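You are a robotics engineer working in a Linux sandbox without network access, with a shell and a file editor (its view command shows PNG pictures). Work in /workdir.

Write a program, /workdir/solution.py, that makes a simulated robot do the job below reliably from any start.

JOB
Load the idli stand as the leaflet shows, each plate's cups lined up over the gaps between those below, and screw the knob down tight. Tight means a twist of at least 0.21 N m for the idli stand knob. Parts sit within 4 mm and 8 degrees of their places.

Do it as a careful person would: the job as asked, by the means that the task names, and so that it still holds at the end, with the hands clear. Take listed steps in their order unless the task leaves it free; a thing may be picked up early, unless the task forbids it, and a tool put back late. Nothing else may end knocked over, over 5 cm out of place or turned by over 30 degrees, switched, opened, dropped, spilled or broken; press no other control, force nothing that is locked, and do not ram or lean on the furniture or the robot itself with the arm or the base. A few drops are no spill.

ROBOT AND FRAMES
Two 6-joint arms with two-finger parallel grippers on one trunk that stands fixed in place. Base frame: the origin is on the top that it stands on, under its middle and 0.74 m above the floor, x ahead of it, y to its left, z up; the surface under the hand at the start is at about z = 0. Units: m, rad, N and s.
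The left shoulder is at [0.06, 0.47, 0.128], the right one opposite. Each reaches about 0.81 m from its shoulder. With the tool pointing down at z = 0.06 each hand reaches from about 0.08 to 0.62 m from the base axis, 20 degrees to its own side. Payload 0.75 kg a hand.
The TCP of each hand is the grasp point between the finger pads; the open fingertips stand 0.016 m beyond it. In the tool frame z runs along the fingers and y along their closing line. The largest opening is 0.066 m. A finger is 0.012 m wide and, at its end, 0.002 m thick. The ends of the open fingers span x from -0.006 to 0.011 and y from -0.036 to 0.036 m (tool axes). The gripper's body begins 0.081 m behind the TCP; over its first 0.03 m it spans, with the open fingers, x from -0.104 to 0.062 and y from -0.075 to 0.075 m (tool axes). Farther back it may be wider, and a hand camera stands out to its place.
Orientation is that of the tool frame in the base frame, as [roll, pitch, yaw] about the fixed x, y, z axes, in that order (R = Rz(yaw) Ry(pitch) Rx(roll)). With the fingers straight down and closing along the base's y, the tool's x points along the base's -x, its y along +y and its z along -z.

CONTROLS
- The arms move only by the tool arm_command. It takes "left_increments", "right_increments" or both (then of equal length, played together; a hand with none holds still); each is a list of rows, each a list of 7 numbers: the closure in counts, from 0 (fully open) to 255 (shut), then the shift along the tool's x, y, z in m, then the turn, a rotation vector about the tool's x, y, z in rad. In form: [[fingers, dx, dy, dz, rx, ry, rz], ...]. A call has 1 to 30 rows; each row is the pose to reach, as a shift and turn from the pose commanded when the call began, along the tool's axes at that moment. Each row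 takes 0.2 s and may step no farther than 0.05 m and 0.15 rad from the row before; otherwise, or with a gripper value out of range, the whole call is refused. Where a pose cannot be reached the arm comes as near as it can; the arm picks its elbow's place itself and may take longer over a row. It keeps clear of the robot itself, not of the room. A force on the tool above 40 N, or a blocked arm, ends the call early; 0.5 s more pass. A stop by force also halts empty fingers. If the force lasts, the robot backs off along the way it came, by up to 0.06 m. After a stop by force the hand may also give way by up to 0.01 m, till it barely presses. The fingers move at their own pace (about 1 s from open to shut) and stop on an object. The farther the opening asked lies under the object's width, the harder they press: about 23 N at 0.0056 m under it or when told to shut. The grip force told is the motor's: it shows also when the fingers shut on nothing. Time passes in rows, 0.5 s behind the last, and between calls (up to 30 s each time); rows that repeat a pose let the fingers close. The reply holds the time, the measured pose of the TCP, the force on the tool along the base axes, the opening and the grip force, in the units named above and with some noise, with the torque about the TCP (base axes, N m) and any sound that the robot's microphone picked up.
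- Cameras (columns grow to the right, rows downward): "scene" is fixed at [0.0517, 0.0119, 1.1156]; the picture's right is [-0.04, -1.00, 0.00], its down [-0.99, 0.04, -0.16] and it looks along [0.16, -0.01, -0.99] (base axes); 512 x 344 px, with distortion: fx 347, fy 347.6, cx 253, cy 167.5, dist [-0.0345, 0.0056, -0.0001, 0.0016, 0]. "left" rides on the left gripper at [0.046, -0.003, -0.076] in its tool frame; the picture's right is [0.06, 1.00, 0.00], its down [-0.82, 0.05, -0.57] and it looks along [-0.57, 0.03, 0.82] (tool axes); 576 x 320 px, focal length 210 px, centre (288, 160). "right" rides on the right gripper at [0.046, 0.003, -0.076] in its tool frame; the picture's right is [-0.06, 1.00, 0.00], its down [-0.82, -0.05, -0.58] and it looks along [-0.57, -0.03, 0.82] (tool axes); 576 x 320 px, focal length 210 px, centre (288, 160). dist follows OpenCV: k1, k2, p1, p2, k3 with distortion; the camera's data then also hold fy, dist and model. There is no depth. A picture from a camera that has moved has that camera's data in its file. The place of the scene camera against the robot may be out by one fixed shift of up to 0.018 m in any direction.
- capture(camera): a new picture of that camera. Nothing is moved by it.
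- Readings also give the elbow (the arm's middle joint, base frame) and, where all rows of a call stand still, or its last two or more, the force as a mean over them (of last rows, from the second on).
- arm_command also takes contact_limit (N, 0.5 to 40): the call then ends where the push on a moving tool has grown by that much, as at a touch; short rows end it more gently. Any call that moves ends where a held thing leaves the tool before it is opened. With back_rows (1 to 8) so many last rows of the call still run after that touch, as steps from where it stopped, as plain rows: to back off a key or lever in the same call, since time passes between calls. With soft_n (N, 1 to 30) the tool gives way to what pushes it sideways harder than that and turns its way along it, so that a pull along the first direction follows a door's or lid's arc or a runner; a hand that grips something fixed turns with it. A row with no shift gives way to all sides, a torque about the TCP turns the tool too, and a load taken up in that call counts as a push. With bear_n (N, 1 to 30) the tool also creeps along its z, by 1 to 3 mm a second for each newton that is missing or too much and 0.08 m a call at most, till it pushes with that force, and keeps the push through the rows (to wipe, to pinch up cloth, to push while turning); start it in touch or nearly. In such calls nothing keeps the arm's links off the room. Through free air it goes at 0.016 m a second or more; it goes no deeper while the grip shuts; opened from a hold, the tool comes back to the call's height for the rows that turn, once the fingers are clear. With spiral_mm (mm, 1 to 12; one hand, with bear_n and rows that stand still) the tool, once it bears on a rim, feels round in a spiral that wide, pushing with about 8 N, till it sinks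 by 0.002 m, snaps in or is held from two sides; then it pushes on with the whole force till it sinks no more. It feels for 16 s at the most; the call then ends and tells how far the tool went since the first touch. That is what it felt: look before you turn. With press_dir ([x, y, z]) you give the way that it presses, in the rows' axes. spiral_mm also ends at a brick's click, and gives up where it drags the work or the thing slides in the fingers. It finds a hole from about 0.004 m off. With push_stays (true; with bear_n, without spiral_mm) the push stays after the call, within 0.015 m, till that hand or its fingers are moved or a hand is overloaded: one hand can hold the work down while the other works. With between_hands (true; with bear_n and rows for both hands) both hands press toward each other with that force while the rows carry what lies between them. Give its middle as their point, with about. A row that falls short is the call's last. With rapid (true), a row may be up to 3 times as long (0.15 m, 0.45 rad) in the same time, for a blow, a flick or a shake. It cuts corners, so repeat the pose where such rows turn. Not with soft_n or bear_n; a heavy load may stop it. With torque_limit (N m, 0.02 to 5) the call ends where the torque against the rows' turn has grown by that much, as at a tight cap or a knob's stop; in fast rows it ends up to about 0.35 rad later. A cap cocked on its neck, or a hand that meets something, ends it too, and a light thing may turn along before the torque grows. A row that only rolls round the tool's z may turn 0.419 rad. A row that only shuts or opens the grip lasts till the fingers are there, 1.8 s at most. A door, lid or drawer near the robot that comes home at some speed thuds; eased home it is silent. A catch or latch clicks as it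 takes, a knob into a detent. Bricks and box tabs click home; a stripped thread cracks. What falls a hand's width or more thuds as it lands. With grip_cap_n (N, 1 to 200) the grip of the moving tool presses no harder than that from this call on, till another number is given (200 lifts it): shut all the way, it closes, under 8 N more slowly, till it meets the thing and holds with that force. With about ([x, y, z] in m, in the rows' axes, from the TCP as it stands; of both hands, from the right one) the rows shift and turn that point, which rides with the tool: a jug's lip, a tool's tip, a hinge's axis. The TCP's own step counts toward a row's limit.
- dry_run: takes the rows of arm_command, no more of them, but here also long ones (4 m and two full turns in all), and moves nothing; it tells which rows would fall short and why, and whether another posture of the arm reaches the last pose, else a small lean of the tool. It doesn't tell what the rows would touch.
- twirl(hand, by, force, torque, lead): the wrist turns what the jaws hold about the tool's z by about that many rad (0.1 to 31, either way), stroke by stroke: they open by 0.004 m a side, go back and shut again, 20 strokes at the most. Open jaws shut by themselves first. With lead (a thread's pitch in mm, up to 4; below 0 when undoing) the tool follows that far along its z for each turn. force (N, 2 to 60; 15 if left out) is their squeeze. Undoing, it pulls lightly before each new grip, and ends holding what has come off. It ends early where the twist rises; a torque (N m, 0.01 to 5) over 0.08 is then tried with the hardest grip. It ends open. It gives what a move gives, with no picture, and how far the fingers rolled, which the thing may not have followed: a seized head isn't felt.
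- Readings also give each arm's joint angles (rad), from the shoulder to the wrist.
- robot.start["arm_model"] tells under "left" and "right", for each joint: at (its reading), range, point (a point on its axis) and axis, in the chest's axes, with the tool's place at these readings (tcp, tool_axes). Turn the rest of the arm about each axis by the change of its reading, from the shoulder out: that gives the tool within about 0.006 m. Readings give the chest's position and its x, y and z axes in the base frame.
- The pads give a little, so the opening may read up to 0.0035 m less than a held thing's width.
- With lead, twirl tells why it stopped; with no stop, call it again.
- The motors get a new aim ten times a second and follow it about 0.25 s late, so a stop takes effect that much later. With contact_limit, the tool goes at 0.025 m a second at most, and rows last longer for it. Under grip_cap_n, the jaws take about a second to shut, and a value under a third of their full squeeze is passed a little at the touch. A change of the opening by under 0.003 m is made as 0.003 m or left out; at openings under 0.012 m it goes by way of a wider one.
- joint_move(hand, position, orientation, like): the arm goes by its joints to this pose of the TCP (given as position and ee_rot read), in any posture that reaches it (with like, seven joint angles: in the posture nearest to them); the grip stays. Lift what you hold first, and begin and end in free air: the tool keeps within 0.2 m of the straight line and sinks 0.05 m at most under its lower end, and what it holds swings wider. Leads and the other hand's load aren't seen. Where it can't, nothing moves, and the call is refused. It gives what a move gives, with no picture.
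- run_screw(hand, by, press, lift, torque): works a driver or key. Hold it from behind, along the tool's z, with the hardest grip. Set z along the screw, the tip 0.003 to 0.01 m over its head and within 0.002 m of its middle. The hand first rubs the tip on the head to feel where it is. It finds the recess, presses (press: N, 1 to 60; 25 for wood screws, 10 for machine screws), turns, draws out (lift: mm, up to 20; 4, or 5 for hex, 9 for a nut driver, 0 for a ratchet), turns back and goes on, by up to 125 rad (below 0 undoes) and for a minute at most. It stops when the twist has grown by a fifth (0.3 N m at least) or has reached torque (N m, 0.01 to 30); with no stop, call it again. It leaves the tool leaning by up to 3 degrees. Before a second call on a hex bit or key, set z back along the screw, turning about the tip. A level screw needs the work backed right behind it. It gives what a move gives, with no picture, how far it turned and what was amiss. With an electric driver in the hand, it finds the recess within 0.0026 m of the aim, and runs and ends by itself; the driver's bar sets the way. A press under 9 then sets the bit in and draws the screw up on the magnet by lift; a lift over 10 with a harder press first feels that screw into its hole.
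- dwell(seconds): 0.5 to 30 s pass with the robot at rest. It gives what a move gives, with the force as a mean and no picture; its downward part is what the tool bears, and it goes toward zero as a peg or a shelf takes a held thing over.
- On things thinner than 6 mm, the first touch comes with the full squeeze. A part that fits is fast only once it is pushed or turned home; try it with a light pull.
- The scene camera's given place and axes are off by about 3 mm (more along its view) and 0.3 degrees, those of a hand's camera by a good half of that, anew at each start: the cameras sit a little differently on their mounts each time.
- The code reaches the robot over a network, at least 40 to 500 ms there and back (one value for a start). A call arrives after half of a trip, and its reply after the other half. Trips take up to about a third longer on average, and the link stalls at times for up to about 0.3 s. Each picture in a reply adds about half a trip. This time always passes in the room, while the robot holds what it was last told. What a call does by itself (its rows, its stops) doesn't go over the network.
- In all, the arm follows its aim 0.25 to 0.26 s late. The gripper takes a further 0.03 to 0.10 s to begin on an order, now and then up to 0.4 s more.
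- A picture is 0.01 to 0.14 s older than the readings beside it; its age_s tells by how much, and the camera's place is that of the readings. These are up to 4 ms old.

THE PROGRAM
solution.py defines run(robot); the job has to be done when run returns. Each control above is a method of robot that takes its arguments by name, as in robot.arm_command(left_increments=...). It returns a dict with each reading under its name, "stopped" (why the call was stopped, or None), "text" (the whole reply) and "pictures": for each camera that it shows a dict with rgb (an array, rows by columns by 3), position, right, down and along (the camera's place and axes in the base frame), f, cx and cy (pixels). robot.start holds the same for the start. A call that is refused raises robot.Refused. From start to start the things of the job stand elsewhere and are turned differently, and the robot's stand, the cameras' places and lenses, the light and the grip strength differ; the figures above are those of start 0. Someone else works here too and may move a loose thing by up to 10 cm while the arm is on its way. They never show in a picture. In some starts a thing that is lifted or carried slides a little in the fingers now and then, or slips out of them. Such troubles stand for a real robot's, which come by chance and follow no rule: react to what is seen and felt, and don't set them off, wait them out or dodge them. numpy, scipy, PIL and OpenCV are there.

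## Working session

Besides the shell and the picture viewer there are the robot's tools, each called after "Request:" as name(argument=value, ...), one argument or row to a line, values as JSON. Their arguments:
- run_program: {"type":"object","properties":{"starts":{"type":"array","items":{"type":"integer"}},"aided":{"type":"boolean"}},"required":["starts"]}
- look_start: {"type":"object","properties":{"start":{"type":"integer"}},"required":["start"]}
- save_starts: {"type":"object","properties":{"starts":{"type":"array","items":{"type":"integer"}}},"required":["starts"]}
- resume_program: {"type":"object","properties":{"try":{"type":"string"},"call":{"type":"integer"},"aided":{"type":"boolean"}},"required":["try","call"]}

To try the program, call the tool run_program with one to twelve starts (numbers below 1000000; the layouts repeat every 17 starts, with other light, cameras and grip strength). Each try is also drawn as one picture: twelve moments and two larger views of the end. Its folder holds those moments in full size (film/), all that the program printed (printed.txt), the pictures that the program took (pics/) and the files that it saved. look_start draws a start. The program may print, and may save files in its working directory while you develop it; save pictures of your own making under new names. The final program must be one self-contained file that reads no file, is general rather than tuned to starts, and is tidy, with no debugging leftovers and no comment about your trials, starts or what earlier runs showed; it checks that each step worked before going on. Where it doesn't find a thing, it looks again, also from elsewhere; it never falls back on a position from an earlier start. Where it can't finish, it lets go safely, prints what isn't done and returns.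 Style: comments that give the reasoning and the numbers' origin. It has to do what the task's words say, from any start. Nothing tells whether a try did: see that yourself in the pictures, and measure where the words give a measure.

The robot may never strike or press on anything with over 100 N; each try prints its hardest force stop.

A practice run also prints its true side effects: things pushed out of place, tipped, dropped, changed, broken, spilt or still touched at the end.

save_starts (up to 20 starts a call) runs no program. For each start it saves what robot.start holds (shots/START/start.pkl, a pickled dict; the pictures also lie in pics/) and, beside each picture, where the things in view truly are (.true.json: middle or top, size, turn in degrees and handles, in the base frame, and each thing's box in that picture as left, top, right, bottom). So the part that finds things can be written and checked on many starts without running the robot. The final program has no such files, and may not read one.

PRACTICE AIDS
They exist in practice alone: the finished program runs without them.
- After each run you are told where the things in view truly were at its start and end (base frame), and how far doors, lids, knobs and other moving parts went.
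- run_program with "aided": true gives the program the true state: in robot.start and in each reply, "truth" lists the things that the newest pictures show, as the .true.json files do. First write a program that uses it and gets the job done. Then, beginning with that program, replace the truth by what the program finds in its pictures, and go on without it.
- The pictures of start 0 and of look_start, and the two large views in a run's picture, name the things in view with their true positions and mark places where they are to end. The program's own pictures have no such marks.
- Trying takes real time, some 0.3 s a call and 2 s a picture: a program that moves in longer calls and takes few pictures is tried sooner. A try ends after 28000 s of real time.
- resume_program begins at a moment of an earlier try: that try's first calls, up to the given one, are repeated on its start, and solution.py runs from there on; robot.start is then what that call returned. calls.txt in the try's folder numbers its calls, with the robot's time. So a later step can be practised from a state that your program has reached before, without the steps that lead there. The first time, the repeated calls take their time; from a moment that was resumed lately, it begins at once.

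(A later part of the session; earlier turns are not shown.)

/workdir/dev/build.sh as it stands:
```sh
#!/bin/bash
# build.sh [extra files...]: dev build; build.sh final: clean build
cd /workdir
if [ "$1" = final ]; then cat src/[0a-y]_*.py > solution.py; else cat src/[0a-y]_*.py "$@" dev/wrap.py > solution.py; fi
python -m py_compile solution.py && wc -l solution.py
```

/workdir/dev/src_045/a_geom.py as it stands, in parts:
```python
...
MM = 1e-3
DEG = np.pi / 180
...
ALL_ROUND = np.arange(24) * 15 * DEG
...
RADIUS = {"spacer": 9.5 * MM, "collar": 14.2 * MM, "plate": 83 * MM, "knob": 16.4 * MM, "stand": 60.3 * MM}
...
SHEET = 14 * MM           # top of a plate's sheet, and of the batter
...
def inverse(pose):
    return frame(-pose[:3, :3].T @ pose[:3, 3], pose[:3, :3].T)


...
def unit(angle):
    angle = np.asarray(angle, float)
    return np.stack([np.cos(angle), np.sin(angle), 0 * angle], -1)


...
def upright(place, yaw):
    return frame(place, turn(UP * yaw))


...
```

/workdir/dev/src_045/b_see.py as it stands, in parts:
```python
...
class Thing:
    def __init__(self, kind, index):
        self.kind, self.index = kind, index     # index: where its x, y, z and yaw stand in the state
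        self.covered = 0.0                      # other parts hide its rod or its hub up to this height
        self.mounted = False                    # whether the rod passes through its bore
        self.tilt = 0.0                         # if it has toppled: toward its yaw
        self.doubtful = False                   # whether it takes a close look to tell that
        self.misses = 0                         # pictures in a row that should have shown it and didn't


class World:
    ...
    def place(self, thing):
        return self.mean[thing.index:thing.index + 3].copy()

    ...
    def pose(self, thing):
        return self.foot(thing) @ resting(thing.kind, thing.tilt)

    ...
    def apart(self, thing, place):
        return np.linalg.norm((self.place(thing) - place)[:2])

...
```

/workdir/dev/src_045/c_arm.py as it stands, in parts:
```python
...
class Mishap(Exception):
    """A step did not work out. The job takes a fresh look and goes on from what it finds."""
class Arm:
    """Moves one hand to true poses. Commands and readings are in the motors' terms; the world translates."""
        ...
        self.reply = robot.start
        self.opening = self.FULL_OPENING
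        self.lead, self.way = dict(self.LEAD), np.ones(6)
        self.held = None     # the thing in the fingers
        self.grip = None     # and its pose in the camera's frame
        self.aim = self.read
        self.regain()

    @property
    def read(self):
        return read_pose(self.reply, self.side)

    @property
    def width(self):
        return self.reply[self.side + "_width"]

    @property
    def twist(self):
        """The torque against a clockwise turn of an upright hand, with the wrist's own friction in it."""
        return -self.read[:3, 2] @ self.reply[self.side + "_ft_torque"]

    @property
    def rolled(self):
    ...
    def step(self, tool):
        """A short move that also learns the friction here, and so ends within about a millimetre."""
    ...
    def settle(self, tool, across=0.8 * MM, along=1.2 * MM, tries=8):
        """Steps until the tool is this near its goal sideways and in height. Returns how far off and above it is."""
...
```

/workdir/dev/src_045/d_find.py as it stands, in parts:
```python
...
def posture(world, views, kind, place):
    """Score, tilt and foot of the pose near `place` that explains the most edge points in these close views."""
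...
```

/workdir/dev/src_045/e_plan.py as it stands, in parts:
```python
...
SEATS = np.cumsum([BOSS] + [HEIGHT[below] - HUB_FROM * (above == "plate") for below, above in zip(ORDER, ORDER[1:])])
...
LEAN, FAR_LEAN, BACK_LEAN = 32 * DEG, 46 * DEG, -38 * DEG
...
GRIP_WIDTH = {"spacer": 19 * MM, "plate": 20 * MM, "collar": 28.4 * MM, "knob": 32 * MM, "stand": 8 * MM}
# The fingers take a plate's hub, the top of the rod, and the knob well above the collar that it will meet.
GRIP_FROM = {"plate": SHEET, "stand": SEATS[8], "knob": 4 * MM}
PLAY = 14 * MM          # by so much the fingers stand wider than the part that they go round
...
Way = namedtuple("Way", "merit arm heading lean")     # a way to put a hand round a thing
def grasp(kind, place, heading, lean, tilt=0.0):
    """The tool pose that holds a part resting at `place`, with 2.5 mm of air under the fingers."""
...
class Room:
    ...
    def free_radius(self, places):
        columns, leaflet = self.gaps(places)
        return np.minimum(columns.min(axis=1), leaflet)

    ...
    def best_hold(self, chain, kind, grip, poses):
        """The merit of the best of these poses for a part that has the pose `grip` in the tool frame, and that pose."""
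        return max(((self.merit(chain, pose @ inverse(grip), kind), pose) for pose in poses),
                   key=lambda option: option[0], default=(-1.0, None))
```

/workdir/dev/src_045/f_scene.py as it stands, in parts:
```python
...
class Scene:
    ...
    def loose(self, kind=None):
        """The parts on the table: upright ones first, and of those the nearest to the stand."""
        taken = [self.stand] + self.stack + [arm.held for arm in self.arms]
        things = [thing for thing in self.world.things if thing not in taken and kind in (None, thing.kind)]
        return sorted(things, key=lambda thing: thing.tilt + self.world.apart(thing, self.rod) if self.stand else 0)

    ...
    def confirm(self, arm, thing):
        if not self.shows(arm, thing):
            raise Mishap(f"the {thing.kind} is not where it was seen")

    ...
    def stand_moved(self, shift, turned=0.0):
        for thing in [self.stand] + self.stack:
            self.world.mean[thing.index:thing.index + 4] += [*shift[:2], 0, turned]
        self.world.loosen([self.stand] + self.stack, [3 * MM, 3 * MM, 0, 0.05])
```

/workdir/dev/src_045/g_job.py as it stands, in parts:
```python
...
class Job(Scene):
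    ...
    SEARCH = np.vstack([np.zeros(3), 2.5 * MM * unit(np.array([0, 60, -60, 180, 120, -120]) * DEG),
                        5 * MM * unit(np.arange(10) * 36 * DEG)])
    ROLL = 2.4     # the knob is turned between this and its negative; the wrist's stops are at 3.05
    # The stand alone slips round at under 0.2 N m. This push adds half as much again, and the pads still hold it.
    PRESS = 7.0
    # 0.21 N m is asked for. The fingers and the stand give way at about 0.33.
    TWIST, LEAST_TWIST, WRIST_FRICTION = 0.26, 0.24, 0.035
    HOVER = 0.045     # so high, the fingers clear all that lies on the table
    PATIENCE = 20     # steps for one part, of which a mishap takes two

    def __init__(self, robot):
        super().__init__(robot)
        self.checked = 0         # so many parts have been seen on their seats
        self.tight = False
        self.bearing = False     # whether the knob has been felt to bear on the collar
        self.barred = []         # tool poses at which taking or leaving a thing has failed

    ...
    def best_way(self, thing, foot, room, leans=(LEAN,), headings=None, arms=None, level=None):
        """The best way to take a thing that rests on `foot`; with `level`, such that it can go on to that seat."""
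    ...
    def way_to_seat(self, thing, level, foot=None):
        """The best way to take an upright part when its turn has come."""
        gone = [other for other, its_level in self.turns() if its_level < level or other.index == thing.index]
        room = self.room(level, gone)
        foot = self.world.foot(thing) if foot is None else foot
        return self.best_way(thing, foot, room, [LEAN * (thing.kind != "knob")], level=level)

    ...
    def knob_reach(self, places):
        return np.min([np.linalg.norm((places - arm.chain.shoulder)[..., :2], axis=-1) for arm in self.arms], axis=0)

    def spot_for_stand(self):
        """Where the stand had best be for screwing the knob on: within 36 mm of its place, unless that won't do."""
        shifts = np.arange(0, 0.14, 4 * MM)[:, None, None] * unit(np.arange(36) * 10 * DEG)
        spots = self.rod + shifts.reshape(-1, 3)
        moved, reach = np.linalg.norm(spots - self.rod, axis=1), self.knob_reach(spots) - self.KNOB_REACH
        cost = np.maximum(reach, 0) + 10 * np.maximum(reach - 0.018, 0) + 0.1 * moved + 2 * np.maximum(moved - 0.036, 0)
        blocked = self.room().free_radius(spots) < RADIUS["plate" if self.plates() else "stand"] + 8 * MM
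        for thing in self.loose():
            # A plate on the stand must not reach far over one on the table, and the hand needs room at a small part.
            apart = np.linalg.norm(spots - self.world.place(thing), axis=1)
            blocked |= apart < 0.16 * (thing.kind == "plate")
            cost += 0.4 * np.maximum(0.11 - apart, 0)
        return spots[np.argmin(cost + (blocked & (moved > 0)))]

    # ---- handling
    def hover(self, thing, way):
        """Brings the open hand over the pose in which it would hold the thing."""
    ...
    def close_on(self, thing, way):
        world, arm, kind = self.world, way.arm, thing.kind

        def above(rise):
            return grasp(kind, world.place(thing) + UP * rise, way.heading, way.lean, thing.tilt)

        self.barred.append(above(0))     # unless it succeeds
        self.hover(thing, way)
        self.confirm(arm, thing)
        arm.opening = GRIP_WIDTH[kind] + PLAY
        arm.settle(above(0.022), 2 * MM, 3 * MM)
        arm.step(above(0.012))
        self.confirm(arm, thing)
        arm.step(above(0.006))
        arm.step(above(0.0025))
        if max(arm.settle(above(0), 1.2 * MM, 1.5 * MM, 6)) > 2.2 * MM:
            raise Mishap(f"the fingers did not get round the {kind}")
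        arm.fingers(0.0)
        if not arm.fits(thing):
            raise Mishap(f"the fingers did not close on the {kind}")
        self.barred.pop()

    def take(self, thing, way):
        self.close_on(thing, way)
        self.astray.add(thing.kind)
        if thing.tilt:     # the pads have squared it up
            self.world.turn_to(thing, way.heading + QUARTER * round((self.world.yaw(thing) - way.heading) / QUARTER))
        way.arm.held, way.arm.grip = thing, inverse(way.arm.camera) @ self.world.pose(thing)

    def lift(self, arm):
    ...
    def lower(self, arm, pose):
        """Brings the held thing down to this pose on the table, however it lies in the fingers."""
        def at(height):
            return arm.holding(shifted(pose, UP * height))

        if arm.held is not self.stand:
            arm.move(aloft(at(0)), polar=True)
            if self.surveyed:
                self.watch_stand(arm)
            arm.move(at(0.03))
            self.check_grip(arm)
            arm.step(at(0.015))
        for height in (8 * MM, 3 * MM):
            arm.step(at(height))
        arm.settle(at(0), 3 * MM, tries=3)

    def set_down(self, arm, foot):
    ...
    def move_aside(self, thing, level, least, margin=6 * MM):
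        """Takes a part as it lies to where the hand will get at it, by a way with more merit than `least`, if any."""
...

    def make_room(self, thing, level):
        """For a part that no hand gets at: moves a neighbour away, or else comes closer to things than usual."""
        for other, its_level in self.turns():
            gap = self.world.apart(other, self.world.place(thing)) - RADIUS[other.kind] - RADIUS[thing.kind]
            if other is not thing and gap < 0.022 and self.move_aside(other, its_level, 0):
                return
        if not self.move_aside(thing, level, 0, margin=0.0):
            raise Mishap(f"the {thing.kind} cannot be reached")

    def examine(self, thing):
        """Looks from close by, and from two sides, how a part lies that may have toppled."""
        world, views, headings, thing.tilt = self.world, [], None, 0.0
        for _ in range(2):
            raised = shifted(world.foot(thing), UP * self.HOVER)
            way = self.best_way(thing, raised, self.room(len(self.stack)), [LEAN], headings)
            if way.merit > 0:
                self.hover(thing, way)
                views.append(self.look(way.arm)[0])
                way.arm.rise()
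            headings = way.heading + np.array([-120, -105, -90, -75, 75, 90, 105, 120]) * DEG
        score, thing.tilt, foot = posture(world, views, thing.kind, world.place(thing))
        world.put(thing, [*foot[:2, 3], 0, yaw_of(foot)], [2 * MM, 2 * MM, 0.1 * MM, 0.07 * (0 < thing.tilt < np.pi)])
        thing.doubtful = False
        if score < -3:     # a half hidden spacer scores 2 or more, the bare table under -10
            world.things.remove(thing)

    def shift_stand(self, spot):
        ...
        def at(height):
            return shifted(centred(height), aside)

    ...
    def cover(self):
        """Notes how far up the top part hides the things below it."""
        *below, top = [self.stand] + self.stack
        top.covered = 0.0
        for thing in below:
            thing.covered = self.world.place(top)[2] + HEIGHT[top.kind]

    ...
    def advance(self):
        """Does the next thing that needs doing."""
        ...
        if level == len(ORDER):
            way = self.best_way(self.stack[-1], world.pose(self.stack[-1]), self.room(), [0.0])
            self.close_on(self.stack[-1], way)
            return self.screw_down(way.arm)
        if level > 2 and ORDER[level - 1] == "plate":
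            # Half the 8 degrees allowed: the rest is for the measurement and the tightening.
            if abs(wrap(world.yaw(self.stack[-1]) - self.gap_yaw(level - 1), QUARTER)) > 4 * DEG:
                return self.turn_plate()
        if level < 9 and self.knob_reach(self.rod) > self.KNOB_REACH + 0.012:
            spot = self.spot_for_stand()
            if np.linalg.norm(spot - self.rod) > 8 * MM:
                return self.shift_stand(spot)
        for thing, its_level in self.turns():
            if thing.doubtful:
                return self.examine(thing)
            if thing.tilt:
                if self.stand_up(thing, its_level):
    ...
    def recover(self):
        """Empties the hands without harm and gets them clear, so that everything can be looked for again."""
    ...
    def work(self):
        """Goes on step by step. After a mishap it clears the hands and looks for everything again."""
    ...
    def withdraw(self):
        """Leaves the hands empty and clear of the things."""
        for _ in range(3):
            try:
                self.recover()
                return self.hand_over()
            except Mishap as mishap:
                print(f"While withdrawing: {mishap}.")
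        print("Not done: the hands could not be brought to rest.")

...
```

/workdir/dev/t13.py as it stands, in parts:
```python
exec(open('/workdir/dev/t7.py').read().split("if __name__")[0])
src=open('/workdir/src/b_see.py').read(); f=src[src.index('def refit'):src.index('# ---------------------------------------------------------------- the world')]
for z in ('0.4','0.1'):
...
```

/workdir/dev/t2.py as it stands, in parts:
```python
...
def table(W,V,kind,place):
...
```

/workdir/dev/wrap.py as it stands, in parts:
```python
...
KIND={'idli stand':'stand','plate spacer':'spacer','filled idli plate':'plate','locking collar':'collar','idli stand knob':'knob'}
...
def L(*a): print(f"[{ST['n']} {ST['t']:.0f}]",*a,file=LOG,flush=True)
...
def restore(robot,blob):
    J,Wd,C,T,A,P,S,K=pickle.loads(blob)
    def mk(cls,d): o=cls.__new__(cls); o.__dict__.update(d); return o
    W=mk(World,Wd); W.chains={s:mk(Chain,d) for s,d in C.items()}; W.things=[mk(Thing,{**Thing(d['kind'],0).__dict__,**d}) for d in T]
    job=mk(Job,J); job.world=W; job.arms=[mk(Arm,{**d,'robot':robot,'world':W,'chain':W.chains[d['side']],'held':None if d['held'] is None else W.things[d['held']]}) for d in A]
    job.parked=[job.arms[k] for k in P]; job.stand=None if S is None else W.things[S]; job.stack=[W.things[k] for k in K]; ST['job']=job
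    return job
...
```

View /workdir/v/a.png

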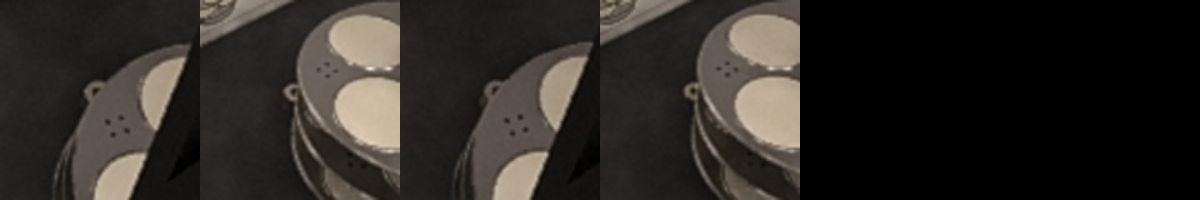

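```bash
cd /workdir && grep -c "MAKE_ROOM" runs/0[234]*/trace.txt | grep -v ":0"; cat > dev/ed1.py <<'EOF'
def sub(f,a,b):
    s=open(f).read(); assert s.count(a)==1,(f,a,s.count(a)); open(f,'w').write(s.replace(a,b))
sub('src/b_see.py','''        self.misses = 0  ''','''        self.hemmed = False                     # whether the stand keeps the hands from it
        self.misses = 0  ''')
sub('src/c_arm.py','''    @property
    def twist(self):''','''    @property
    def push(self):
        """The upward force on the tool, with the joints' friction in it."""
        return self.reply[self.side + "_contact_force"][2]

    @property
    def twist(self):''')
sub('src/e_plan.py','''# The fingers take a plate's hub, the top of the rod, and the knob well above the collar that it will meet.
GRIP_FROM = {"plate": SHEET, "stand": SEATS[8], "knob": 4 * MM}''','''# The fingers take a plate's hub, the rod above the collar's seat, and the knob well above the collar that it will meet.
GRIP_FROM = {"plate": SHEET, "stand": SEATS[-1], "knob": 4 * MM}''')
g='src/g_job.py'
sub(g,'''    PATIENCE = 20 ''','''    BERTH = 0.07      # so far from the plates' rims, a part leaves room for half the hand's width
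    PATIENCE = 20 ''')
sub(g,'''        """Where the stand had best be for screwing the knob on: within 36 mm of its place, unless that won't do."""''',
'''        """Where the stand had best be to reach the knob and all parts: within 36 mm of its place, if that will do."""''')
sub(g,'''            cost += 0.4 * np.maximum(0.11 - apart, 0)
''','''            cost += 0.4 * np.maximum(0.11 - apart, 0)
            cost += 5 * thing.hemmed * np.maximum(self.BERTH + RADIUS["plate"] + RADIUS[thing.kind] - apart, 0)
''')
sub(g,'''        self.barred.append(above(0))     # unless it succeeds
        self.hover(thing, way)
        self.confirm(arm, thing)
''','''        shown = self.marker if thing is self.stand else thing
        self.barred.append(above(0))     # unless it succeeds
        self.hover(thing, way)
        self.confirm(arm, shown)
''')
sub(g,'''        arm.step(above(0.012))
        self.confirm(arm, thing)
''','''        arm.step(above(0.012))
        self.confirm(arm, shown)
''')
sub(g,'''        arm.settle(at(0), 3 * MM, tries=3)
''','''        for _ in range(3):
            # On the way down friction reads as up to 10 N. Well over that, it is the table.
            if arm.push < 15 and (arm.tool - at(0))[2, 3] > 1.2 * MM:
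                arm.step(at(0))
''')
sub(g,'''    def make_room(self, thing, level):
        """For a part that no hand gets at: moves a neighbour away, or else comes closer to things than usual."""
''','''    def note_hemmed(self, thing):
        """Asks for the stand to be drawn away from a part, if it is near. Tells whether that is yet to be tried."""
        if thing.hemmed or self.world.apart(thing, self.rod) > self.BERTH + RADIUS["plate"] + RADIUS[thing.kind]:
            return False
        thing.hemmed = True
        return True

    def make_room(self, thing, level):
        """For a part that no hand gets at: moves a neighbour or the stand away, or else comes closer than usual."""
''')
sub(g,'''        if not self.move_aside(thing, level, 0, margin=0.0):''','''        if not self.note_hemmed(thing) and not self.move_aside(thing, level, 0, margin=0.0):''')
sub(g,'''        score, thing.tilt, foot = posture(''','''        if not views and self.note_hemmed(thing):
            return
        score, thing.tilt, foot = posture(''')
sub(g,'''        if level < 9 and self.knob_reach(self.rod) > self.KNOB_REACH + 0.012:''','''        if self.knob_reach(self.rod) > self.KNOB_REACH + 0.012 or any(thing.hemmed for thing in self.loose()):''')
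EOF
python dev/ed1.py && cat > dev/x9.py <<'EOF'
def pick_state(robot,pat):
    import glob
    for f in sorted(glob.glob(pat)):
        job=restore(robot,open(f,'rb').read())
        if any(np.allclose(a.reply['left_position']+a.reply['right_position'],robot.start['left_position']+robot.start['right_position'],atol=3e-4) and abs(a.reply['time']-robot.start['time'])<1 for a in job.arms): return job
def stack_truth(job):
    rod=job.rod; T=sorted([t for t in ST['truth'] if np.hypot(t['centre'][0]-rod[0],t['centre'][1]-rod[1])<.04 and t['name']!='plate spacer'],key=lambda t:t['foot_top_z'][0])
    return ' '.join(f"{KIND[t['name']][:2]}{t['centre'][:2] if t['name']=='idli stand' else t['foot_top_z'][0]}y{t['yaw']:.0f}"+(f"t{t['tilt']}" if t['tilt'] else '') for t in T)
def run(robot):
    job=pick_state(robot,'/workdir/runs/0[34]*/state_*advance.pkl'); home=job.rod
    for d in ((-.05,-.03),(0,0),(0,.07),(0,0)):
        try: job.shift_stand(home+[*d,0])
        except Mishap as m: print(m); job.recover(); job.surveyed=True
        print(d,(job.rod-home)[:2]*1e3,stack_truth(job))
    job.work()
EOF
dev/build.sh dev/x9.py
```

```text
runs/031_start75/trace.txt:6
1934 solution.py
```

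Request:
resume_program(
  try="049_start238",
  call=531,
  aided=true,
)

```text
start 238: the program ran to its end; ended at 1178 s after 349 calls; force stops 0; side effects: none; picture: runs/050_start238/film.png
truly, at the start (base frame, m): idli stand middle [0.309, 0.042, 0.081], turned -92.0 degrees; plate spacer middle [0.467, 0.034, 0.009], turned 110.0 degrees; filled idli plate middle [0.359, 0.229, 0.014], turned -92.0 degrees; plate spacer middle [0.161, 0.188, 0.009], turned 74.0 degrees; filled idli plate middle [0.379, -0.136, 0.014], turned -8.0 degrees; plate spacer middle [0.237, 0.14, 0.009], turned 112.0 degrees; filled idli plate middle [0.363, 0.477, 0.014], turned -77.0 degrees; plate spacer middle [0.22, -0.12, 0.009], turned -22.0 degrees; filled idli plate middle [0.149, -0.296, 0.014], turned 160.0 degrees; locking collar middle [0.41, 0.097, 0.005], turned 117.0 degrees; idli stand knob middle [0.142, 0.049, 0.013], turned -66.0 degrees; idli stand leaflet middle [0.61, 0.047, 0.133], turned -91.0 degrees
truly, at the end (base frame, m): idli stand middle [0.297, 0.057, 0.081], turned -104.0 degrees; filled idli plate middle [0.297, 0.057, 0.062], turned -148.0 degrees; filled idli plate middle [0.296, 0.057, 0.03], turned 78.0 degrees; filled idli plate middle [0.297, 0.057, 0.126], turned -148.0 degrees; filled idli plate middle [0.296, 0.058, 0.094], turned -103.0 degrees; locking collar middle [0.297, 0.057, 0.144], turned 175.0 degrees; idli stand knob middle [0.297, 0.057, 0.162], turned 20.0 degrees; idli stand leaflet middle [0.61, 0.047, 0.133], turned -91.0 degrees
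(-0.05, -0.03) [-53.39 -28.67] st[0.253, 0.019]y-94 pl0.017y88 pl0.049y-137 pl0.081y-92 pl0.113y-137 co0.14y-173
(0, 0) [-0.11 -0.25] st[0.306, 0.048]y-93 pl0.017y90 pl0.049y-135 pl0.081y-90 pl0.113y-135 co0.14y-169
(0, 0.07) [-2.4  68.18] st[0.304, 0.116]y-94 pl0.017y88 pl0.049y-137 pl0.081y-92 pl0.113y-137 co0.14y-173
(0, 0) [-1.86  0.25] st[0.304, 0.048]y-97 pl0.017y86 pl0.049y-139 pl0.081y-94 pl0.113y-139 co0.14y-176
calls 349 t 1177.6 level 10 tight True
```

```bash
cd /workdir && awk '/SHIFT_STAND/{n++} n==1' runs/050_start238/trace.txt | grep -v "STATE\|TRUTH" | cut -c1-190 | sed -n '1,30p'; awk '/SHIFT_STAND/{n++} n>=2&&n<=4' runs/050_start238/trace.txt | grep "step.*<stand" | sed 's/.*F \[/F [/' | cut -c1-90
```

```text
[0 0] SHIFT_STAND 9 [256.83  19.07   0.  ]
[0 0] TAKE 9 left stand [306.83  49.07   0.13] heading -60 lean 32 merit 1.00
[1 744]  move l [305.77  50.91 225.  ] miss [-1.29 -0.62 -2.56] q [-1.06  0.28  1.4   0.03  0.91 -0.02] 
[2 744]  watch r dtool [-0.06  0.14 -0.1 ] seen pl*90(1.0) missed 
[3 746]  move l [305.77  50.91 214.18] miss [-0.37 -1.42  1.23] q [-1.06  0.28  1.43  0.03  0.87 -0.02] 
[4 746]  look l dtool [0.01 0.   0.02] seen pl*79 co*71 missed 
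[5 747]   step l z 191.2 miss [-0.94 -0.34  0.66] [-0.09 -0.08 -0.19] F [ 2.4 -2.7  6.7] w 21.8 
[6 748]   step l z 181.2 miss [-0.54 -1.26 -0.66] [-0.08 -0.09 -0.25] F [ 0.8 -2.8  7.4] w 21.8 
[7 748]  look l dtool [-0. -0. -0.] seen st88 pl*74 co*69 missed 
[8 750]   step l z 175.2 miss [-0.35 -1.05 -0.79] [-0.08 -0.1  -0.22] F [ 1.5 -3.5  7.4] w 21.8 
[9 751]   step l z 171.7 miss [-0.34 -0.05  0.09] [ 0.02 -0.05 -0.09] F [ 1.5 -3.8  6.5] w 21.8 
[10 752]   step l z 169.2 miss [-0.21  0.15  0.28] [-0.08 -0.11 -0.07] F [ 1.9 -4.1  7.6] w 21.8 
[11 754]  fingers l 0.000 w 7.0 f 33.3
[12 755]   step l z 176.7 miss [-1.75  2.73 -7.76] [ 1.23  0.72 -0.23] F [ -4.4   7.1 -18. ] w 7.0 <stand [0.305, 0.051] z0.0 y-92.0 t0>
[13 757]   step l z 176.9 miss [ 3.94  4.78 -8.18] [1.14 0.37 0.64] F [ -0.8  19.1 -11.3] w 7.0 <stand [0.26, 0.023] z0.0 y-93.0 t0>
[14 758]   step l z 171.9 miss [-3.55  1.18 -2.92] [ 0.82  0.46 -0.08] F [  0.7  -1.7 -10.6] w 7.0 <stand [0.253, 0.019] z0.0 y-94.0 t0>
[15 760]  fingers l 0.022 w 22.1 f 0.0
[16 761]  move l [252.33  19.45 200.67] miss [-0.8   1.05 -1.83] q [-1.21  0.3   1.46  0.14  0.82 -0.22] 
[17 763]  fingers l 0.066 w 65.6 f 0.0
[18 763]  look l dtool [-0.   -0.    0.01] seen pl*85(2.6) co*78(2.6) missed 
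[19 764]  move l [250.91  20.2  225.  ] miss [-0.3   1.86 -2.09] q [-1.21  0.28  1.4   0.13  0.91 -0.21] 
[20 766]  move l [211.15  91.66 222.91] miss [0.28 0.69 3.06] q [-1.25  0.02  1.7   0.17  0.87 -0.28] 
[21 766]  look l dtool [-0.    0.01  0.  ] seen pl*93 missed 
F [ -0.4   0.5 -16.4] w 7.0 <stand [0.252, 0.022] z0.0 y-94.0 t0>
F [ -5.4   5.4 -19.1] w 7.0 <stand [0.304, 0.051] z0.0 y-93.0 t0>
F [  0.4  -3.2 -12.3] w 7.0 <stand [0.306, 0.049] z0.001 y-93.0 t0>
F [ 10.3 -15.6  -1.1] w 7.0 <stand [0.306, 0.048] z0.0 y-93.0 t0>
F [ -1.3   3.6 -14.6] w 7.0 <stand [0.305, 0.05] z0.0 y-93.0 t0>
F [ 10.5 -19.7  -7.7] w 7.0 <stand [0.303, 0.116] z0.0 y-95.0 t0>
F [ 10.4 -18.1  -4.5] w 7.0 <stand [0.304, 0.117] z0.0 y-94.0 t1>
F [ -1.1  -2.3 -16.5] w 7.0 <stand [0.302, 0.118] z0.0 y-95.0 t0>
F [-7.6 20.6 -9.1] w 7.0 <stand [0.308, 0.053] z0.0 y-96.0 t0>
F [ -1.5   2.4 -13.7] w 7.0 <stand [0.304, 0.048] z0.0 y-97.0 t0>
```

```bash
cd /workdir && cat > dev/ed2.py <<'EOF'
exec(open('dev/ed1.py').read().split("sub('src/b_see.py'")[0])
sub('src/g_job.py','''            if arm.push < 15 and (arm.tool - at(0))[2, 3] > 1.2 * MM:
                arm.step(at(0))
''','''            if arm.push > 15 or arm.settle(at(0), tries=1)[1] < 1.2 * MM:
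                break
''')
EOF
python dev/ed2.py && cat > dev/x10.py <<'EOF'
def run(robot):
    job=restore(robot,open('/workdir/runs/049_start238/state_0531_advance.pkl','rb').read()); W=job.world
    job.arms=[Arm(robot,s,W) for s in ('left','right')]; job.parked=[]
    W.things=[t for t in W.things if t not in job.stack[6:]]; del job.stack[6:]; job.checked=6; job.cover()
    job.stand_moved(np.array([.306,.0465,0])-job.rod,(90-94)*DEG+0*DEG); job.surveyed=False; job.barred=[]
    job.astray={'spacer','plate'}
    job.work()
EOF
dev/build.sh dev/x10.py
```

```text
1926 solution.py
```

Request:
resume_program(
  try="047_start238",
  call=441,
  aided=true,
)

```text
start 238: the program ran to its end; ended at 1357 s after 462 calls; force stops 0; side effects: none; picture: runs/051_start238/film.png
truly, at the start (base frame, m): idli stand middle [0.309, 0.042, 0.081], turned -92.0 degrees; plate spacer middle [0.467, 0.034, 0.009], turned 110.0 degrees; filled idli plate middle [0.359, 0.229, 0.014], turned -92.0 degrees; plate spacer middle [0.161, 0.188, 0.009], turned 74.0 degrees; filled idli plate middle [0.379, -0.136, 0.014], turned -8.0 degrees; plate spacer middle [0.237, 0.14, 0.009], turned 112.0 degrees; filled idli plate middle [0.363, 0.477, 0.014], turned -77.0 degrees; plate spacer middle [0.22, -0.12, 0.009], turned -22.0 degrees; filled idli plate middle [0.149, -0.296, 0.014], turned 160.0 degrees; locking collar middle [0.41, 0.097, 0.005], turned 117.0 degrees; idli stand knob middle [0.142, 0.049, 0.013], turned -66.0 degrees; idli stand leaflet middle [0.61, 0.047, 0.133], turned -91.0 degrees
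truly, at the end (base frame, m): idli stand middle [0.251, 0.039, 0.081], turned -85.0 degrees; filled idli plate middle [0.25, 0.039, 0.062], turned -129.0 degrees; filled idli plate middle [0.251, 0.039, 0.03], turned 97.0 degrees; filled idli plate middle [0.25, 0.039, 0.126], turned -130.0 degrees; filled idli plate middle [0.25, 0.039, 0.094], turned -84.0 degrees; locking collar middle [0.25, 0.039, 0.144], turned 107.0 degrees; idli stand knob middle [0.251, 0.039, 0.162], turned -133.0 degrees; idli stand leaflet middle [0.61, 0.047, 0.133], turned -91.0 degrees
calls 462 t 1357.0 level 10 tight True
```

```bash
cd /workdir && grep "MISHAP\|EXAMINE\|SURVEY\|POSTURE\|STAND_UP\|MOVE_ASIDE\|MAKE_ROOM\|SHIFT\|TAKE" runs/051_start238/trace.txt | cut -c1-140 | head -40
```

```text
[2 731] SURVEY 6
[29 784] EXAMINE spacer [403.5  63.    0. ]
[29 784] EXAMINED spacer [403.5  63.    0. ] tilt 0 yaw 0 kept <spacer [0.403, 0.062] z0.0 y121.0 t0>
[29 784] SHIFT_STAND 6 [248.28  14.37   0.  ]
[29 784] TAKE 6 left stand [307.17  48.37   0.13] heading -60 lean 32 merit 1.00
[52 820] EXAMINE spacer [403.5  63.    0. ]
[57 830] POSTURE score 23.9 tilt 0 views 1
[57 830] EXAMINED spacer [403.71  62.64   0.  ] tilt 0 yaw 0 kept <spacer [0.403, 0.062] z0.0 y121.0 t0>
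[57 830] MOVE_ASIDE knob [141.16  50.83   0.01] tilt 0 cpu 7
[57 830] TAKE 6 left knob [141.16  50.83   0.01] heading -52 lean 32 merit 0.29
[86 875] MOVE_ASIDE done True <knob [0.088, 0.12] z0.0 y-144.0 t0> cpu 8
[86 875] TAKE 6 left spacer [403.71  62.64   0.  ] heading -105 lean 32 merit 0.97
[131 934] TAKE 7 left plate [364.43 479.62   0.  ] heading 36 lean 32 merit 0.97
[174 996] TAKE 8 left collar [417.57 212.4   -0.01] heading 0 lean 32 merit 0.97
[224 1061] TAKE 9 left knob [ 89.6  121.76   0.03] heading -82 lean 0 merit 0.91
```

```bash
cd /workdir && cat > dev/x11.py <<'EOF'
def run(robot):
    job=Job(robot); W=job.world
    while len(job.stack)<1:
        try: job.advance()
        except Mishap as m: print(m); job.recover()
    rng=np.random.default_rng(int(abs(robot.start['left_position'][0]*1e4+robot.start['right_position'][1]*1e6)))
    kind=['spacer','collar','knob'][rng.integers(3)]; target={'spacer':6,'collar':8,'knob':9}[kind]
    thing=job.loose(kind)[0]; way=job.way_to_seat(thing,1 if kind!='spacer' else 0) if kind=='spacer' else None
    room=job.room(1,[thing]); done=False
    for th in rng.permutation([0,15,-15,30,-30,180,160,-160,135,-135,110,-110,0,10,-10]):
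        spot=job.rod+(RADIUS['plate']+RADIUS[kind]+.005)*unit(th*DEG)
        if room.free_radius(spot[None])[0]<RADIUS[kind]+.012: continue
        for arm in job.arms:
            way=job.best_way(thing,W.foot(thing),room,[LEAN],None,[arm])
            if way.merit<=.1: continue
            grip=inverse(grasp(kind,W.place(thing),way.heading,way.lean))@W.pose(thing)
            merit,foot=room.best_hold(arm.chain,kind,grip,[upright(spot,y) for y in ALL_ROUND])
            if merit>.15:
                job.take(thing,way); job.lift(arm); job.set_down(arm,foot); done=True; break
        if done: break
    print('planted',kind,th,done); where=W.place(thing)
    frozen=lambda t: ST.get('frozen') and t.kind==kind and W.apart(t,where)<.015
    ST['frozen']=True
    ma,ws,adv=Job.move_aside,Job.way_to_seat,Job.advance
    Job.move_aside=lambda j,t,*a,**k: False if frozen(t) else ma(j,t,*a,**k)
    Job.way_to_seat=lambda j,t,*a,**k: Way(-1,None,0,0) if frozen(t) else ws(j,t,*a,**k)
    def advance(j):
        if ST['frozen'] and len(j.stack)>=target:
            ST['frozen']=False; L('UNFREEZE'); raise Mishap('test')
        return adv(j)
    Job.advance=advance
    job.work()
EOF
dev/build.sh dev/x11.py
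```

```text
1951 solution.py
```

Request:
run_program(
  starts=[240,241,242,243,244,245,246,247],
  aided=true,
)

```text
start 240: the program ran to its end; ended at 2774 s after 1395 calls; force stops 0; side effects: none; picture: runs/052_start240/film.png
truly, at the start (base frame, m): idli stand middle [0.31, -0.01, 0.081], turned -90.0 degrees; plate spacer middle [0.199, 0.023, 0.009], turned 95.0 degrees; filled idli plate middle [0.381, 0.185, 0.014], turned -105.0 degrees; plate spacer middle [0.265, -0.096, 0.009], turned 121.0 degrees; filled idli plate middle [0.37, -0.219, 0.014], turned -99.0 degrees; plate spacer middle [0.113, 0.024, 0.009], turned 18.0 degrees; filled idli plate middle [0.267, 0.433, 0.014], turned 161.0 degrees; plate spacer middle [0.208, -0.189, 0.009], turned 169.0 degrees; filled idli plate middle [0.292, -0.442, 0.014], turned 8.0 degrees; locking collar middle [0.221, 0.086, 0.005], turned 85.0 degrees; idli stand knob middle [0.174, -0.052, 0.013], turned -86.0 degrees; idli stand leaflet middle [0.609, -0.01, 0.133], turned -90.0 degrees
truly, at the end (base frame, m): idli stand middle [0.324, -0.032, 0.081], turned -92.0 degrees; filled idli plate middle [0.325, -0.033, 0.031], turned -1.0 degrees; filled idli plate middle [0.325, -0.032, 0.063], turned -135.0 degrees; filled idli plate middle [0.324, -0.032, 0.094], turned 1.0 degrees; filled idli plate middle [0.325, -0.032, 0.126], turned 136.0 degrees; locking collar middle [0.325, -0.032, 0.144], turned 54.0 degrees; idli stand knob middle [0.29, -0.064, 0.141], turned -84.0 degrees
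planted spacer 110 True
Trying again: test.
Trying again: the knob is not where it was seen.
Trying again: no knob was found.
Trying again: no knob was found.
Trying again: no knob was found.
Trying again: no knob was found.
Trying again: no knob was found.
Trying again: no knob was found.
Trying again: no knob was found.
Trying again: no knob was found.
Trying again: no knob was found.
calls 1395 t 2774.1 level 9 tight False

start 241: the program ran to its end; ended at 1161 s after 806 calls; force stops 0; side effects: none; picture: runs/052_start241/film.png
truly, at the start (base frame, m): idli stand middle [0.26, -0.068, 0.081], turned -90.0 degrees; plate spacer middle [0.049, -0.078, 0.009], turned 60.0 degrees; filled idli plate middle [0.353, 0.103, 0.014], turned -93.0 degrees; plate spacer middle [0.081, -0.009, 0.009], turned 179.0 degrees; filled idli plate middle [0.349, -0.269, 0.014], turned -97.0 degrees; plate spacer middle [0.133, -0.021, 0.009], turned 76.0 degrees; filled idli plate middle [0.3, 0.324, 0.014], turned -58.0 degrees; plate spacer middle [0.093, -0.222, 0.009], turned 91.0 degrees; filled idli plate middle [0.271, -0.512, 0.014], turned -11.0 degrees; locking collar middle [0.108, -0.125, 0.005], turned 11.0 degrees; idli stand knob middle [0.214, -0.224, 0.013], turned -79.0 degrees; idli stand leaflet middle [0.568, -0.072, 0.133], turned -90.0 degrees
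truly, at the end (base frame, m): idli stand middle [0.267, -0.02, 0.081], turned -92.0 degrees; filled idli plate middle [0.266, -0.02, 0.03], turned 177.0 degrees; filled idli plate middle [0.267, -0.02, 0.062], turned -48.0 degrees; filled idli plate middle [0.267, -0.02, 0.094], turned 177.0 degrees; filled idli plate middle [0.267, -0.02, 0.126], turned 131.0 degrees; locking collar middle [0.266, -0.021, 0.144], turned 19.0 degrees; idli stand knob middle [0.267, -0.02, 0.162], turned -112.0 degrees; idli stand leaflet middle [0.568, -0.072, 0.133], turned -90.0 degrees
planted spacer -110 True
Trying again: test.
calls 806 t 1161.2 level 10 tight True

start 242: the program ran to its end; ended at 1115 s after 813 calls; force stops 0; side effects: none; picture: runs/052_start242/film.png
truly, at the start (base frame, m): idli stand middle [0.337, 0.048, 0.081], turned -83.0 degrees; plate spacer middle [0.279, 0.143, 0.009], turned -172.0 degrees; filled idli plate middle [0.409, 0.222, 0.014], turned -85.0 degrees; plate spacer middle [0.167, 0.067, 0.009], turned -154.0 degrees; filled idli plate middle [0.393, -0.159, 0.014], turned -96.0 degrees; plate spacer middle [0.209, -0.07, 0.009], turned -58.0 degrees; filled idli plate middle [0.334, 0.437, 0.014], turned 91.0 degrees; plate spacer middle [0.116, 0.014, 0.009], turned -19.0 degrees; filled idli plate middle [0.31, -0.397, 0.014], turned 100.0 degrees; locking collar middle [0.12, 0.109, 0.005], turned -17.0 degrees; idli stand knob middle [0.175, -0.011, 0.013], turned -71.0 degrees; idli stand leaflet middle [0.616, 0.034, 0.133], turned -91.0 degrees
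truly, at the end (base frame, m): idli stand middle [0.325, 0.058, 0.081], turned -85.0 degrees; filled idli plate middle [0.324, 0.058, 0.03], turned -3.0 degrees; filled idli plate middle [0.325, 0.058, 0.062], turned -138.0 degrees; filled idli plate middle [0.324, 0.058, 0.094], turned 87.0 degrees; filled idli plate middle [0.324, 0.057, 0.126], turned -138.0 degrees; locking collar middle [0.324, 0.057, 0.144], turned 88.0 degrees; idli stand knob middle [0.325, 0.058, 0.162], turned -45.0 degrees; idli stand leaflet middle [0.616, 0.034, 0.133], turned -91.0 degrees
planted collar -160 True
Trying again: test.
calls 813 t 1114.8 level 10 tight True

start 243: the program ran to its end; ended at 1575 s after 1022 calls; force stops 0; side effects: none; picture: runs/052_start243/film.png
truly, at the start (base frame, m): idli stand middle [0.248, 0.034, 0.081], turned -93.0 degrees; plate spacer middle [0.37, 0.045, 0.009], turned -161.0 degrees; filled idli plate middle [0.358, 0.27, 0.014], turned -98.0 degrees; plate spacer middle [0.144, 0.05, 0.009], turned -139.0 degrees; filled idli plate middle [0.34, -0.154, 0.014], turned -104.0 degrees; plate spacer middle [0.405, 0.12, 0.009], turned -44.0 degrees; filled idli plate middle [0.189, 0.308, 0.014], turned -95.0 degrees; plate spacer middle [0.109, -0.25, 0.009], turned 115.0 degrees; filled idli plate middle [0.234, -0.321, 0.014], turned -93.0 degrees; locking collar middle [0.122, 0.156, 0.005], turned -118.0 degrees; idli stand knob middle [0.141, -0.018, 0.013], turned -73.0 degrees; idli stand leaflet middle [0.568, 0.015, 0.133], turned -89.0 degrees
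truly, at the end (base frame, m): idli stand middle [0.185, 0.063, 0.081], turned -90.0 degrees; filled idli plate middle [0.185, 0.063, 0.062], turned -132.0 degrees; filled idli plate middle [0.185, 0.064, 0.03], turned 3.0 degrees; filled idli plate middle [0.185, 0.064, 0.094], turned 3.0 degrees; filled idli plate middle [0.186, 0.064, 0.126], turned 48.0 degrees; locking collar middle [0.185, 0.062, 0.144], turned -7.0 degrees; idli stand knob middle [0.185, 0.063, 0.162], turned 149.0 degrees; idli stand leaflet middle [0.568, 0.015, 0.133], turned -89.0 degrees
the knob is not where it was seen
planted spacer -15 True
Trying again: test.
Trying again: the collar does not lie as it should in the fingers.
calls 1022 t 1575.2 level 10 tight True

start 244: the program ran to its end; ended at 1411 s after 874 calls; force stops 0; side effects: none; picture: runs/052_start244/film.png
truly, at the start (base frame, m): idli stand middle [0.307, -0.005, 0.081], turned 171.0 degrees; plate spacer middle [0.466, 0.03, 0.009], turned -60.0 degrees; filled idli plate middle [0.411, 0.192, 0.014], turned -83.0 degrees; plate spacer middle [0.184, -0.21, 0.009], turned -168.0 degrees; filled idli plate middle [0.384, -0.192, 0.014], turned -105.0 degrees; plate spacer middle [0.171, 0.01, 0.009], turned -74.0 degrees; filled idli plate middle [0.332, 0.413, 0.014], turned 10.0 degrees; plate spacer middle [0.162, -0.254, 0.009], turned 143.0 degrees; filled idli plate middle [0.27, -0.437, 0.014], turned 116.0 degrees; locking collar middle [0.191, -0.094, 0.005], turned 34.0 degrees; idli stand knob middle [0.142, -0.04, 0.013], turned 97.0 degrees; idli stand leaflet middle [0.616, -0.022, 0.133], turned -90.0 degrees
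truly, at the end (base frame, m): idli stand middle [0.288, -0.024, 0.081], turned 167.0 degrees; filled idli plate middle [0.287, -0.025, 0.062], turned -48.0 degrees; filled idli plate middle [0.287, -0.024, 0.03], turned -93.0 degrees; filled idli plate middle [0.287, -0.025, 0.126], turned -49.0 degrees; filled idli plate middle [0.287, -0.024, 0.094], turned -94.0 degrees; locking collar middle [0.288, -0.025, 0.144], turned 58.0 degrees; idli stand knob middle [0.288, -0.024, 0.162], turned 78.0 degrees; idli stand leaflet middle [0.616, -0.022, 0.133], turned -90.0 degrees
planted knob -15 True
Trying again: test.
calls 874 t 1410.7 level 10 tight True

start 245: the program ran to its end; ended at 1198 s after 813 calls; force stops 0; side effects: none; picture: runs/052_start245/film.png
truly, at the start (base frame, m): idli stand middle [0.323, -0.01, 0.081], turned -99.0 degrees; plate spacer middle [0.199, 0.067, 0.009], turned 143.0 degrees; filled idli plate middle [0.389, 0.173, 0.014], turned -84.0 degrees; plate spacer middle [0.081, -0.015, 0.009], turned 176.0 degrees; filled idli plate middle [0.4, -0.195, 0.014], turned -104.0 degrees; plate spacer middle [0.104, -0.063, 0.009], turned 119.0 degrees; filled idli plate middle [0.404, 0.402, 0.014], turned -171.0 degrees; plate spacer middle [0.234, -0.231, 0.009], turned 120.0 degrees; filled idli plate middle [0.341, -0.434, 0.014], turned 48.0 degrees; locking collar middle [0.453, -0.024, 0.005], turned -80.0 degrees; idli stand knob middle [0.157, -0.029, 0.013], turned -121.0 degrees; idli stand leaflet middle [0.615, -0.016, 0.133], turned -91.0 degrees
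truly, at the end (base frame, m): idli stand middle [0.305, -0.04, 0.081], turned -107.0 degrees; filled idli plate middle [0.305, -0.04, 0.062], turned -52.0 degrees; filled idli plate middle [0.305, -0.04, 0.03], turned -96.0 degrees; filled idli plate middle [0.304, -0.039, 0.126], turned 128.0 degrees; filled idli plate middle [0.304, -0.041, 0.094], turned 173.0 degrees; locking collar middle [0.305, -0.04, 0.144], turned -90.0 degrees; idli stand knob middle [0.305, -0.04, 0.162], turned 168.0 degrees; idli stand leaflet middle [0.615, -0.016, 0.133], turned -91.0 degrees
planted collar 180 True
Trying again: test.
calls 813 t 1197.5 level 10 tight True

start 246: the program ran to its end; ended at 1213 s after 812 calls; force stops 0; side effects: none; picture: runs/052_start246/film.png
truly, at the start (base frame, m): idli stand middle [0.335, -0.05, 0.081], turned -91.0 degrees; plate spacer middle [0.197, -0.165, 0.009], turned -97.0 degrees; filled idli plate middle [0.39, 0.15, 0.014], turned -80.0 degrees; plate spacer middle [0.455, -0.032, 0.009], turned -20.0 degrees; filled idli plate middle [0.396, -0.237, 0.014], turned -98.0 degrees; plate spacer middle [0.246, -0.143, 0.009], turned -159.0 degrees; filled idli plate middle [0.189, 0.305, 0.014], turned -87.0 degrees; plate spacer middle [0.212, -0.264, 0.009], turned -17.0 degrees; filled idli plate middle [0.267, -0.425, 0.014], turned -87.0 degrees; locking collar middle [0.11, -0.048, 0.005], turned -137.0 degrees; idli stand knob middle [0.22, -0.022, 0.013], turned -28.0 degrees; idli stand leaflet middle [0.609, -0.06, 0.133], turned -90.0 degrees
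truly, at the end (base frame, m): idli stand middle [0.331, -0.048, 0.081], turned -94.0 degrees; filled idli plate middle [0.332, -0.047, 0.062], turned -138.0 degrees; filled idli plate middle [0.331, -0.048, 0.03], turned 177.0 degrees; filled idli plate middle [0.331, -0.047, 0.126], turned 41.0 degrees; filled idli plate middle [0.332, -0.047, 0.094], turned 177.0 degrees; locking collar middle [0.332, -0.047, 0.144], turned 162.0 degrees; idli stand knob middle [0.331, -0.048, 0.162], turned -87.0 degrees; idli stand leaflet middle [0.609, -0.06, 0.133], turned -90.0 degrees
planted spacer 180 True
Trying again: test.
calls 812 t 1212.8 level 10 tight True

start 247: the program ran to its end; ended at 1673 s after 980 calls; force stops 0; side effects: none; picture: runs/052_start247/film.png
truly, at the start (base frame, m): idli stand middle [0.37, 0.023, 0.081], turned -165.0 degrees; filled idli plate middle [0.4, 0.225, 0.014], turned -82.0 degrees; plate spacer middle [0.193, 0.061, 0.009], turned 72.0 degrees; filled idli plate middle [0.34, -0.17, 0.014], turned 163.0 degrees; plate spacer middle [0.237, 0.11, 0.009], turned 142.0 degrees; filled idli plate middle [0.253, 0.405, 0.014], turned -64.0 degrees; filled idli plate middle [0.366, -0.413, 0.014], turned 64.0 degrees; locking collar middle [0.241, 0.064, 0.005], turned 160.0 degrees; idli stand knob middle [0.192, 0.001, 0.013], turned -96.0 degrees; idli stand leaflet middle [0.609, 0.033, 0.133], turned -89.0 degrees
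truly, at the end (base frame, m): idli stand middle [0.301, -0.031, 0.081], turned -166.0 degrees; filled idli plate middle [0.302, -0.031, 0.03], turned -2.0 degrees; filled idli plate middle [0.302, -0.031, 0.062], turned -137.0 degrees; filled idli plate middle [0.302, -0.031, 0.094], turned 177.0 degrees; filled idli plate middle [0.301, -0.032, 0.126], turned 132.0 degrees; locking collar middle [0.301, -0.03, 0.144], turned 131.0 degrees; idli stand knob middle [0.301, -0.031, 0.162], turned 48.0 degrees; idli stand leaflet middle [0.609, 0.033, 0.133], turned -89.0 degrees
planted spacer 30 True
Trying again: the plate is not where it was seen.
Trying again: test.
calls 980 t 1672.5 level 10 tight True
```

```bash
cd /workdir && awk '/THREAD 9/{n=1} n' runs/052_start240/trace.txt | grep -v "STATE\|TRUTH" | awk '/MISHAP/{m++} m<1' | sed -e 's/  */ /g' -e 's/pl 0\.0[0-9]* y[-0-9]* | //g' -e 's/ None / /' | cut -c1-200 | head -70
```

```text
[754 1172] THREAD 9
[756 1180] move r [227.14 -91. 210. ] miss [ 0.56 2.88 -1.92] q [1.15 0.4 1.17 0.03 1.56 0.7 ] <knob [0.23, -0.084] z0.185 y143.0 t0>
[757 1180] look r dtool [ 0.02 -0.04 -0.01] seen pl*50 missed 
[757 1180] grip knob d [ 0.12 -0.41 -0.32] [0. 0. 0.] support 0.91 n 34 in tool [-0.44 0.48 22.51] axis [ 0. 0. -1.] w 29.1 tilt 0.3 <knob [0.23, -0.084] z0.185 y143.0 t0>
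[758 1180] watch l dtool [-0.02 -0.01 0. ] seen pl*91(0.8) missed 
[759 1183] move r [322.87 -36.46 210. ] miss [-1.07 2.89 -2.02] q [1.02 0.79 0.55 0.04 1.78 0.58] <knob [0.324, -0.029] z0.188 y143.0 t1>
[760 1184] step r z 198.5 miss [-0.11 3.68 -5.46] [-0.45 0.42 -0.07] F [14.2 24. 9.5] w 29.1 <knob [0.325, -0.029] z0.173 y143.0 t1>
[761 1184] look r dtool [-0.01 -0. -0.31] seen pl*39 co*58 missed 
[761 1184] grip knob d [-0.61 1.84 0.39] [-0. -0. -0.] support 0.97 n 34 in tool [-2.34 0.1 22.1 ] axis [ 0. 0. -1.] w 29.1 tilt 0.6 <knob [0.325, -0.029] z0.173 y143.0 t1>
[762 1186] step r z 193.1 miss [ 0.82 0.99 -4.79] [-0.35 0.21 -0.13] F [15.6 26.4 7.9] w 29.1 <knob [0.324, -0.032] z0.169 y143.0 t1>
[763 1187] step r z 189.1 miss [ 0.25 0.7 -1.92] [0.18 0.04 0.42] F [14.6 24.9 8.6] w 29.1 <knob [0.323, -0.032] z0.168 y143.0 t1>
[764 1187] look r dtool [ 0.02 0.03 -0.21] seen pl*50 missed 
[764 1187] grip knob d [ 0.01 -0.1 0.05] [0. 0. 0.] support 0.94 n 34 in tool [-2.28 0.15 21.96] axis [ 0. 0. -1.] w 29.1 tilt 0.2 <knob [0.323, -0.032] z0.168 y143.0 t1>
[765 1189] step r z 187.0 miss [0.26 0.63 0.21] [0.17 0.04 0.24] F [11.8 20.6 5.3] w 29.1 <knob [0.323, -0.032] z0.168 y143.0 t1>
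[766 1190] step r z 184.0 miss [ 0.57 -0.07 -0.27] [0.12 0.14 0.15] F [10.6 18.6 6.2] w 29.1 <knob [0.323, -0.033] z0.164 y143.0 t1>
[767 1192] step r z 182.0 miss [ 0.28 -0.46 -0.76] [ 0.12 0.12 -0.12] F [12.3 19.5 3.9] w 29.1 <knob [0.323, -0.033] z0.162 y143.0 t1>
[768 1193] step r z 179.5 miss [ 0.3 -0.15 0.33] [ 0.46 -0.04 -0.21] F [15.9 25. 7.9] w 29.1 <knob [0.323, -0.033] z0.16 y142.0 t1>
[768 1193] before press 7.0 above 1.3 <knob [0.323, -0.033] z0.16 y142.0 t1>
[769 1194] press 7.0 above 1.3 <knob [0.323, -0.033] z0.161 y142.0 t1>
[770 1196] roll 0.80 [320.1 -36.5 180. ] [3.1 2.8 0.6] T 0.08 w 0.0291 q5 1.384 aim 1.387 st [0.324, -0.032] y-92 | pl 0.113 y136 | co 0.14 y53 | kn 0.161 y97
[770 1196] before press -7.0 above 1.6 <knob [0.323, -0.033] z0.161 y97.0 t0>
[771 1196] press -7.0 above 2.4 <knob [0.322, -0.034] z0.162 y97.0 t0>
[771 1196] SCREW
[772 1197] press 7.0 
[773 1199] roll 0.40 [319.3 -38.1 180.9] [-2.2 -4.1 -0.3] T 0.05 w 0.0291 q5 1.782 aim 1.787 st [0.324, -0.032] y-92 | pl 0.113 y136 | co 0.14 y53 | kn 0.162 y74
[774 1200] roll 0.40 [318.4 -37.8 180.9] [-4.1 -5.9 -3.3] T 0.06 w 0.0291 q5 2.182 aim 2.187 st [0.324, -0.032] y-92 | pl 0.113 y136 | co 0.14 y53 | kn 0.162 y51
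[775 1202] roll 0.21 [318.7 -38.1 180.9] [-4.2 -9.1 -4.8] T 0.01 w 0.0291 q5 2.396 aim 2.400 st [0.324, -0.032] y-92 | pl 0.113 y136 | co 0.14 y53 | kn 0.162 y39
[776 1202] press -7.0 
[777 1204] fingers r 0.050 w 50.2 f 0.0
[778 1204] look r dtool [0.01 0.02 0.16] seen pl*74 missed kn*0
[778 1204] STROKE twist 0.030 knob [322.99 -35.7 156.5 ] yaw 135.7
[780 1209] roll -4.71 [319.2 -37.6 185.5] [ 0.4 -0.9 -5. ] T -0.03 w 0.0502 q5 -2.309 aim -2.312 st [0.324, -0.032] y-92 | pl 0.113 y136 | co 0.14 y54
[781 1209] look r dtool [0.09 0.08 0.29] seen pl*67 missed kn*2
[782 1209] look r dtool [0.03 0.02 0.13] seen pl*73 missed kn*2
```

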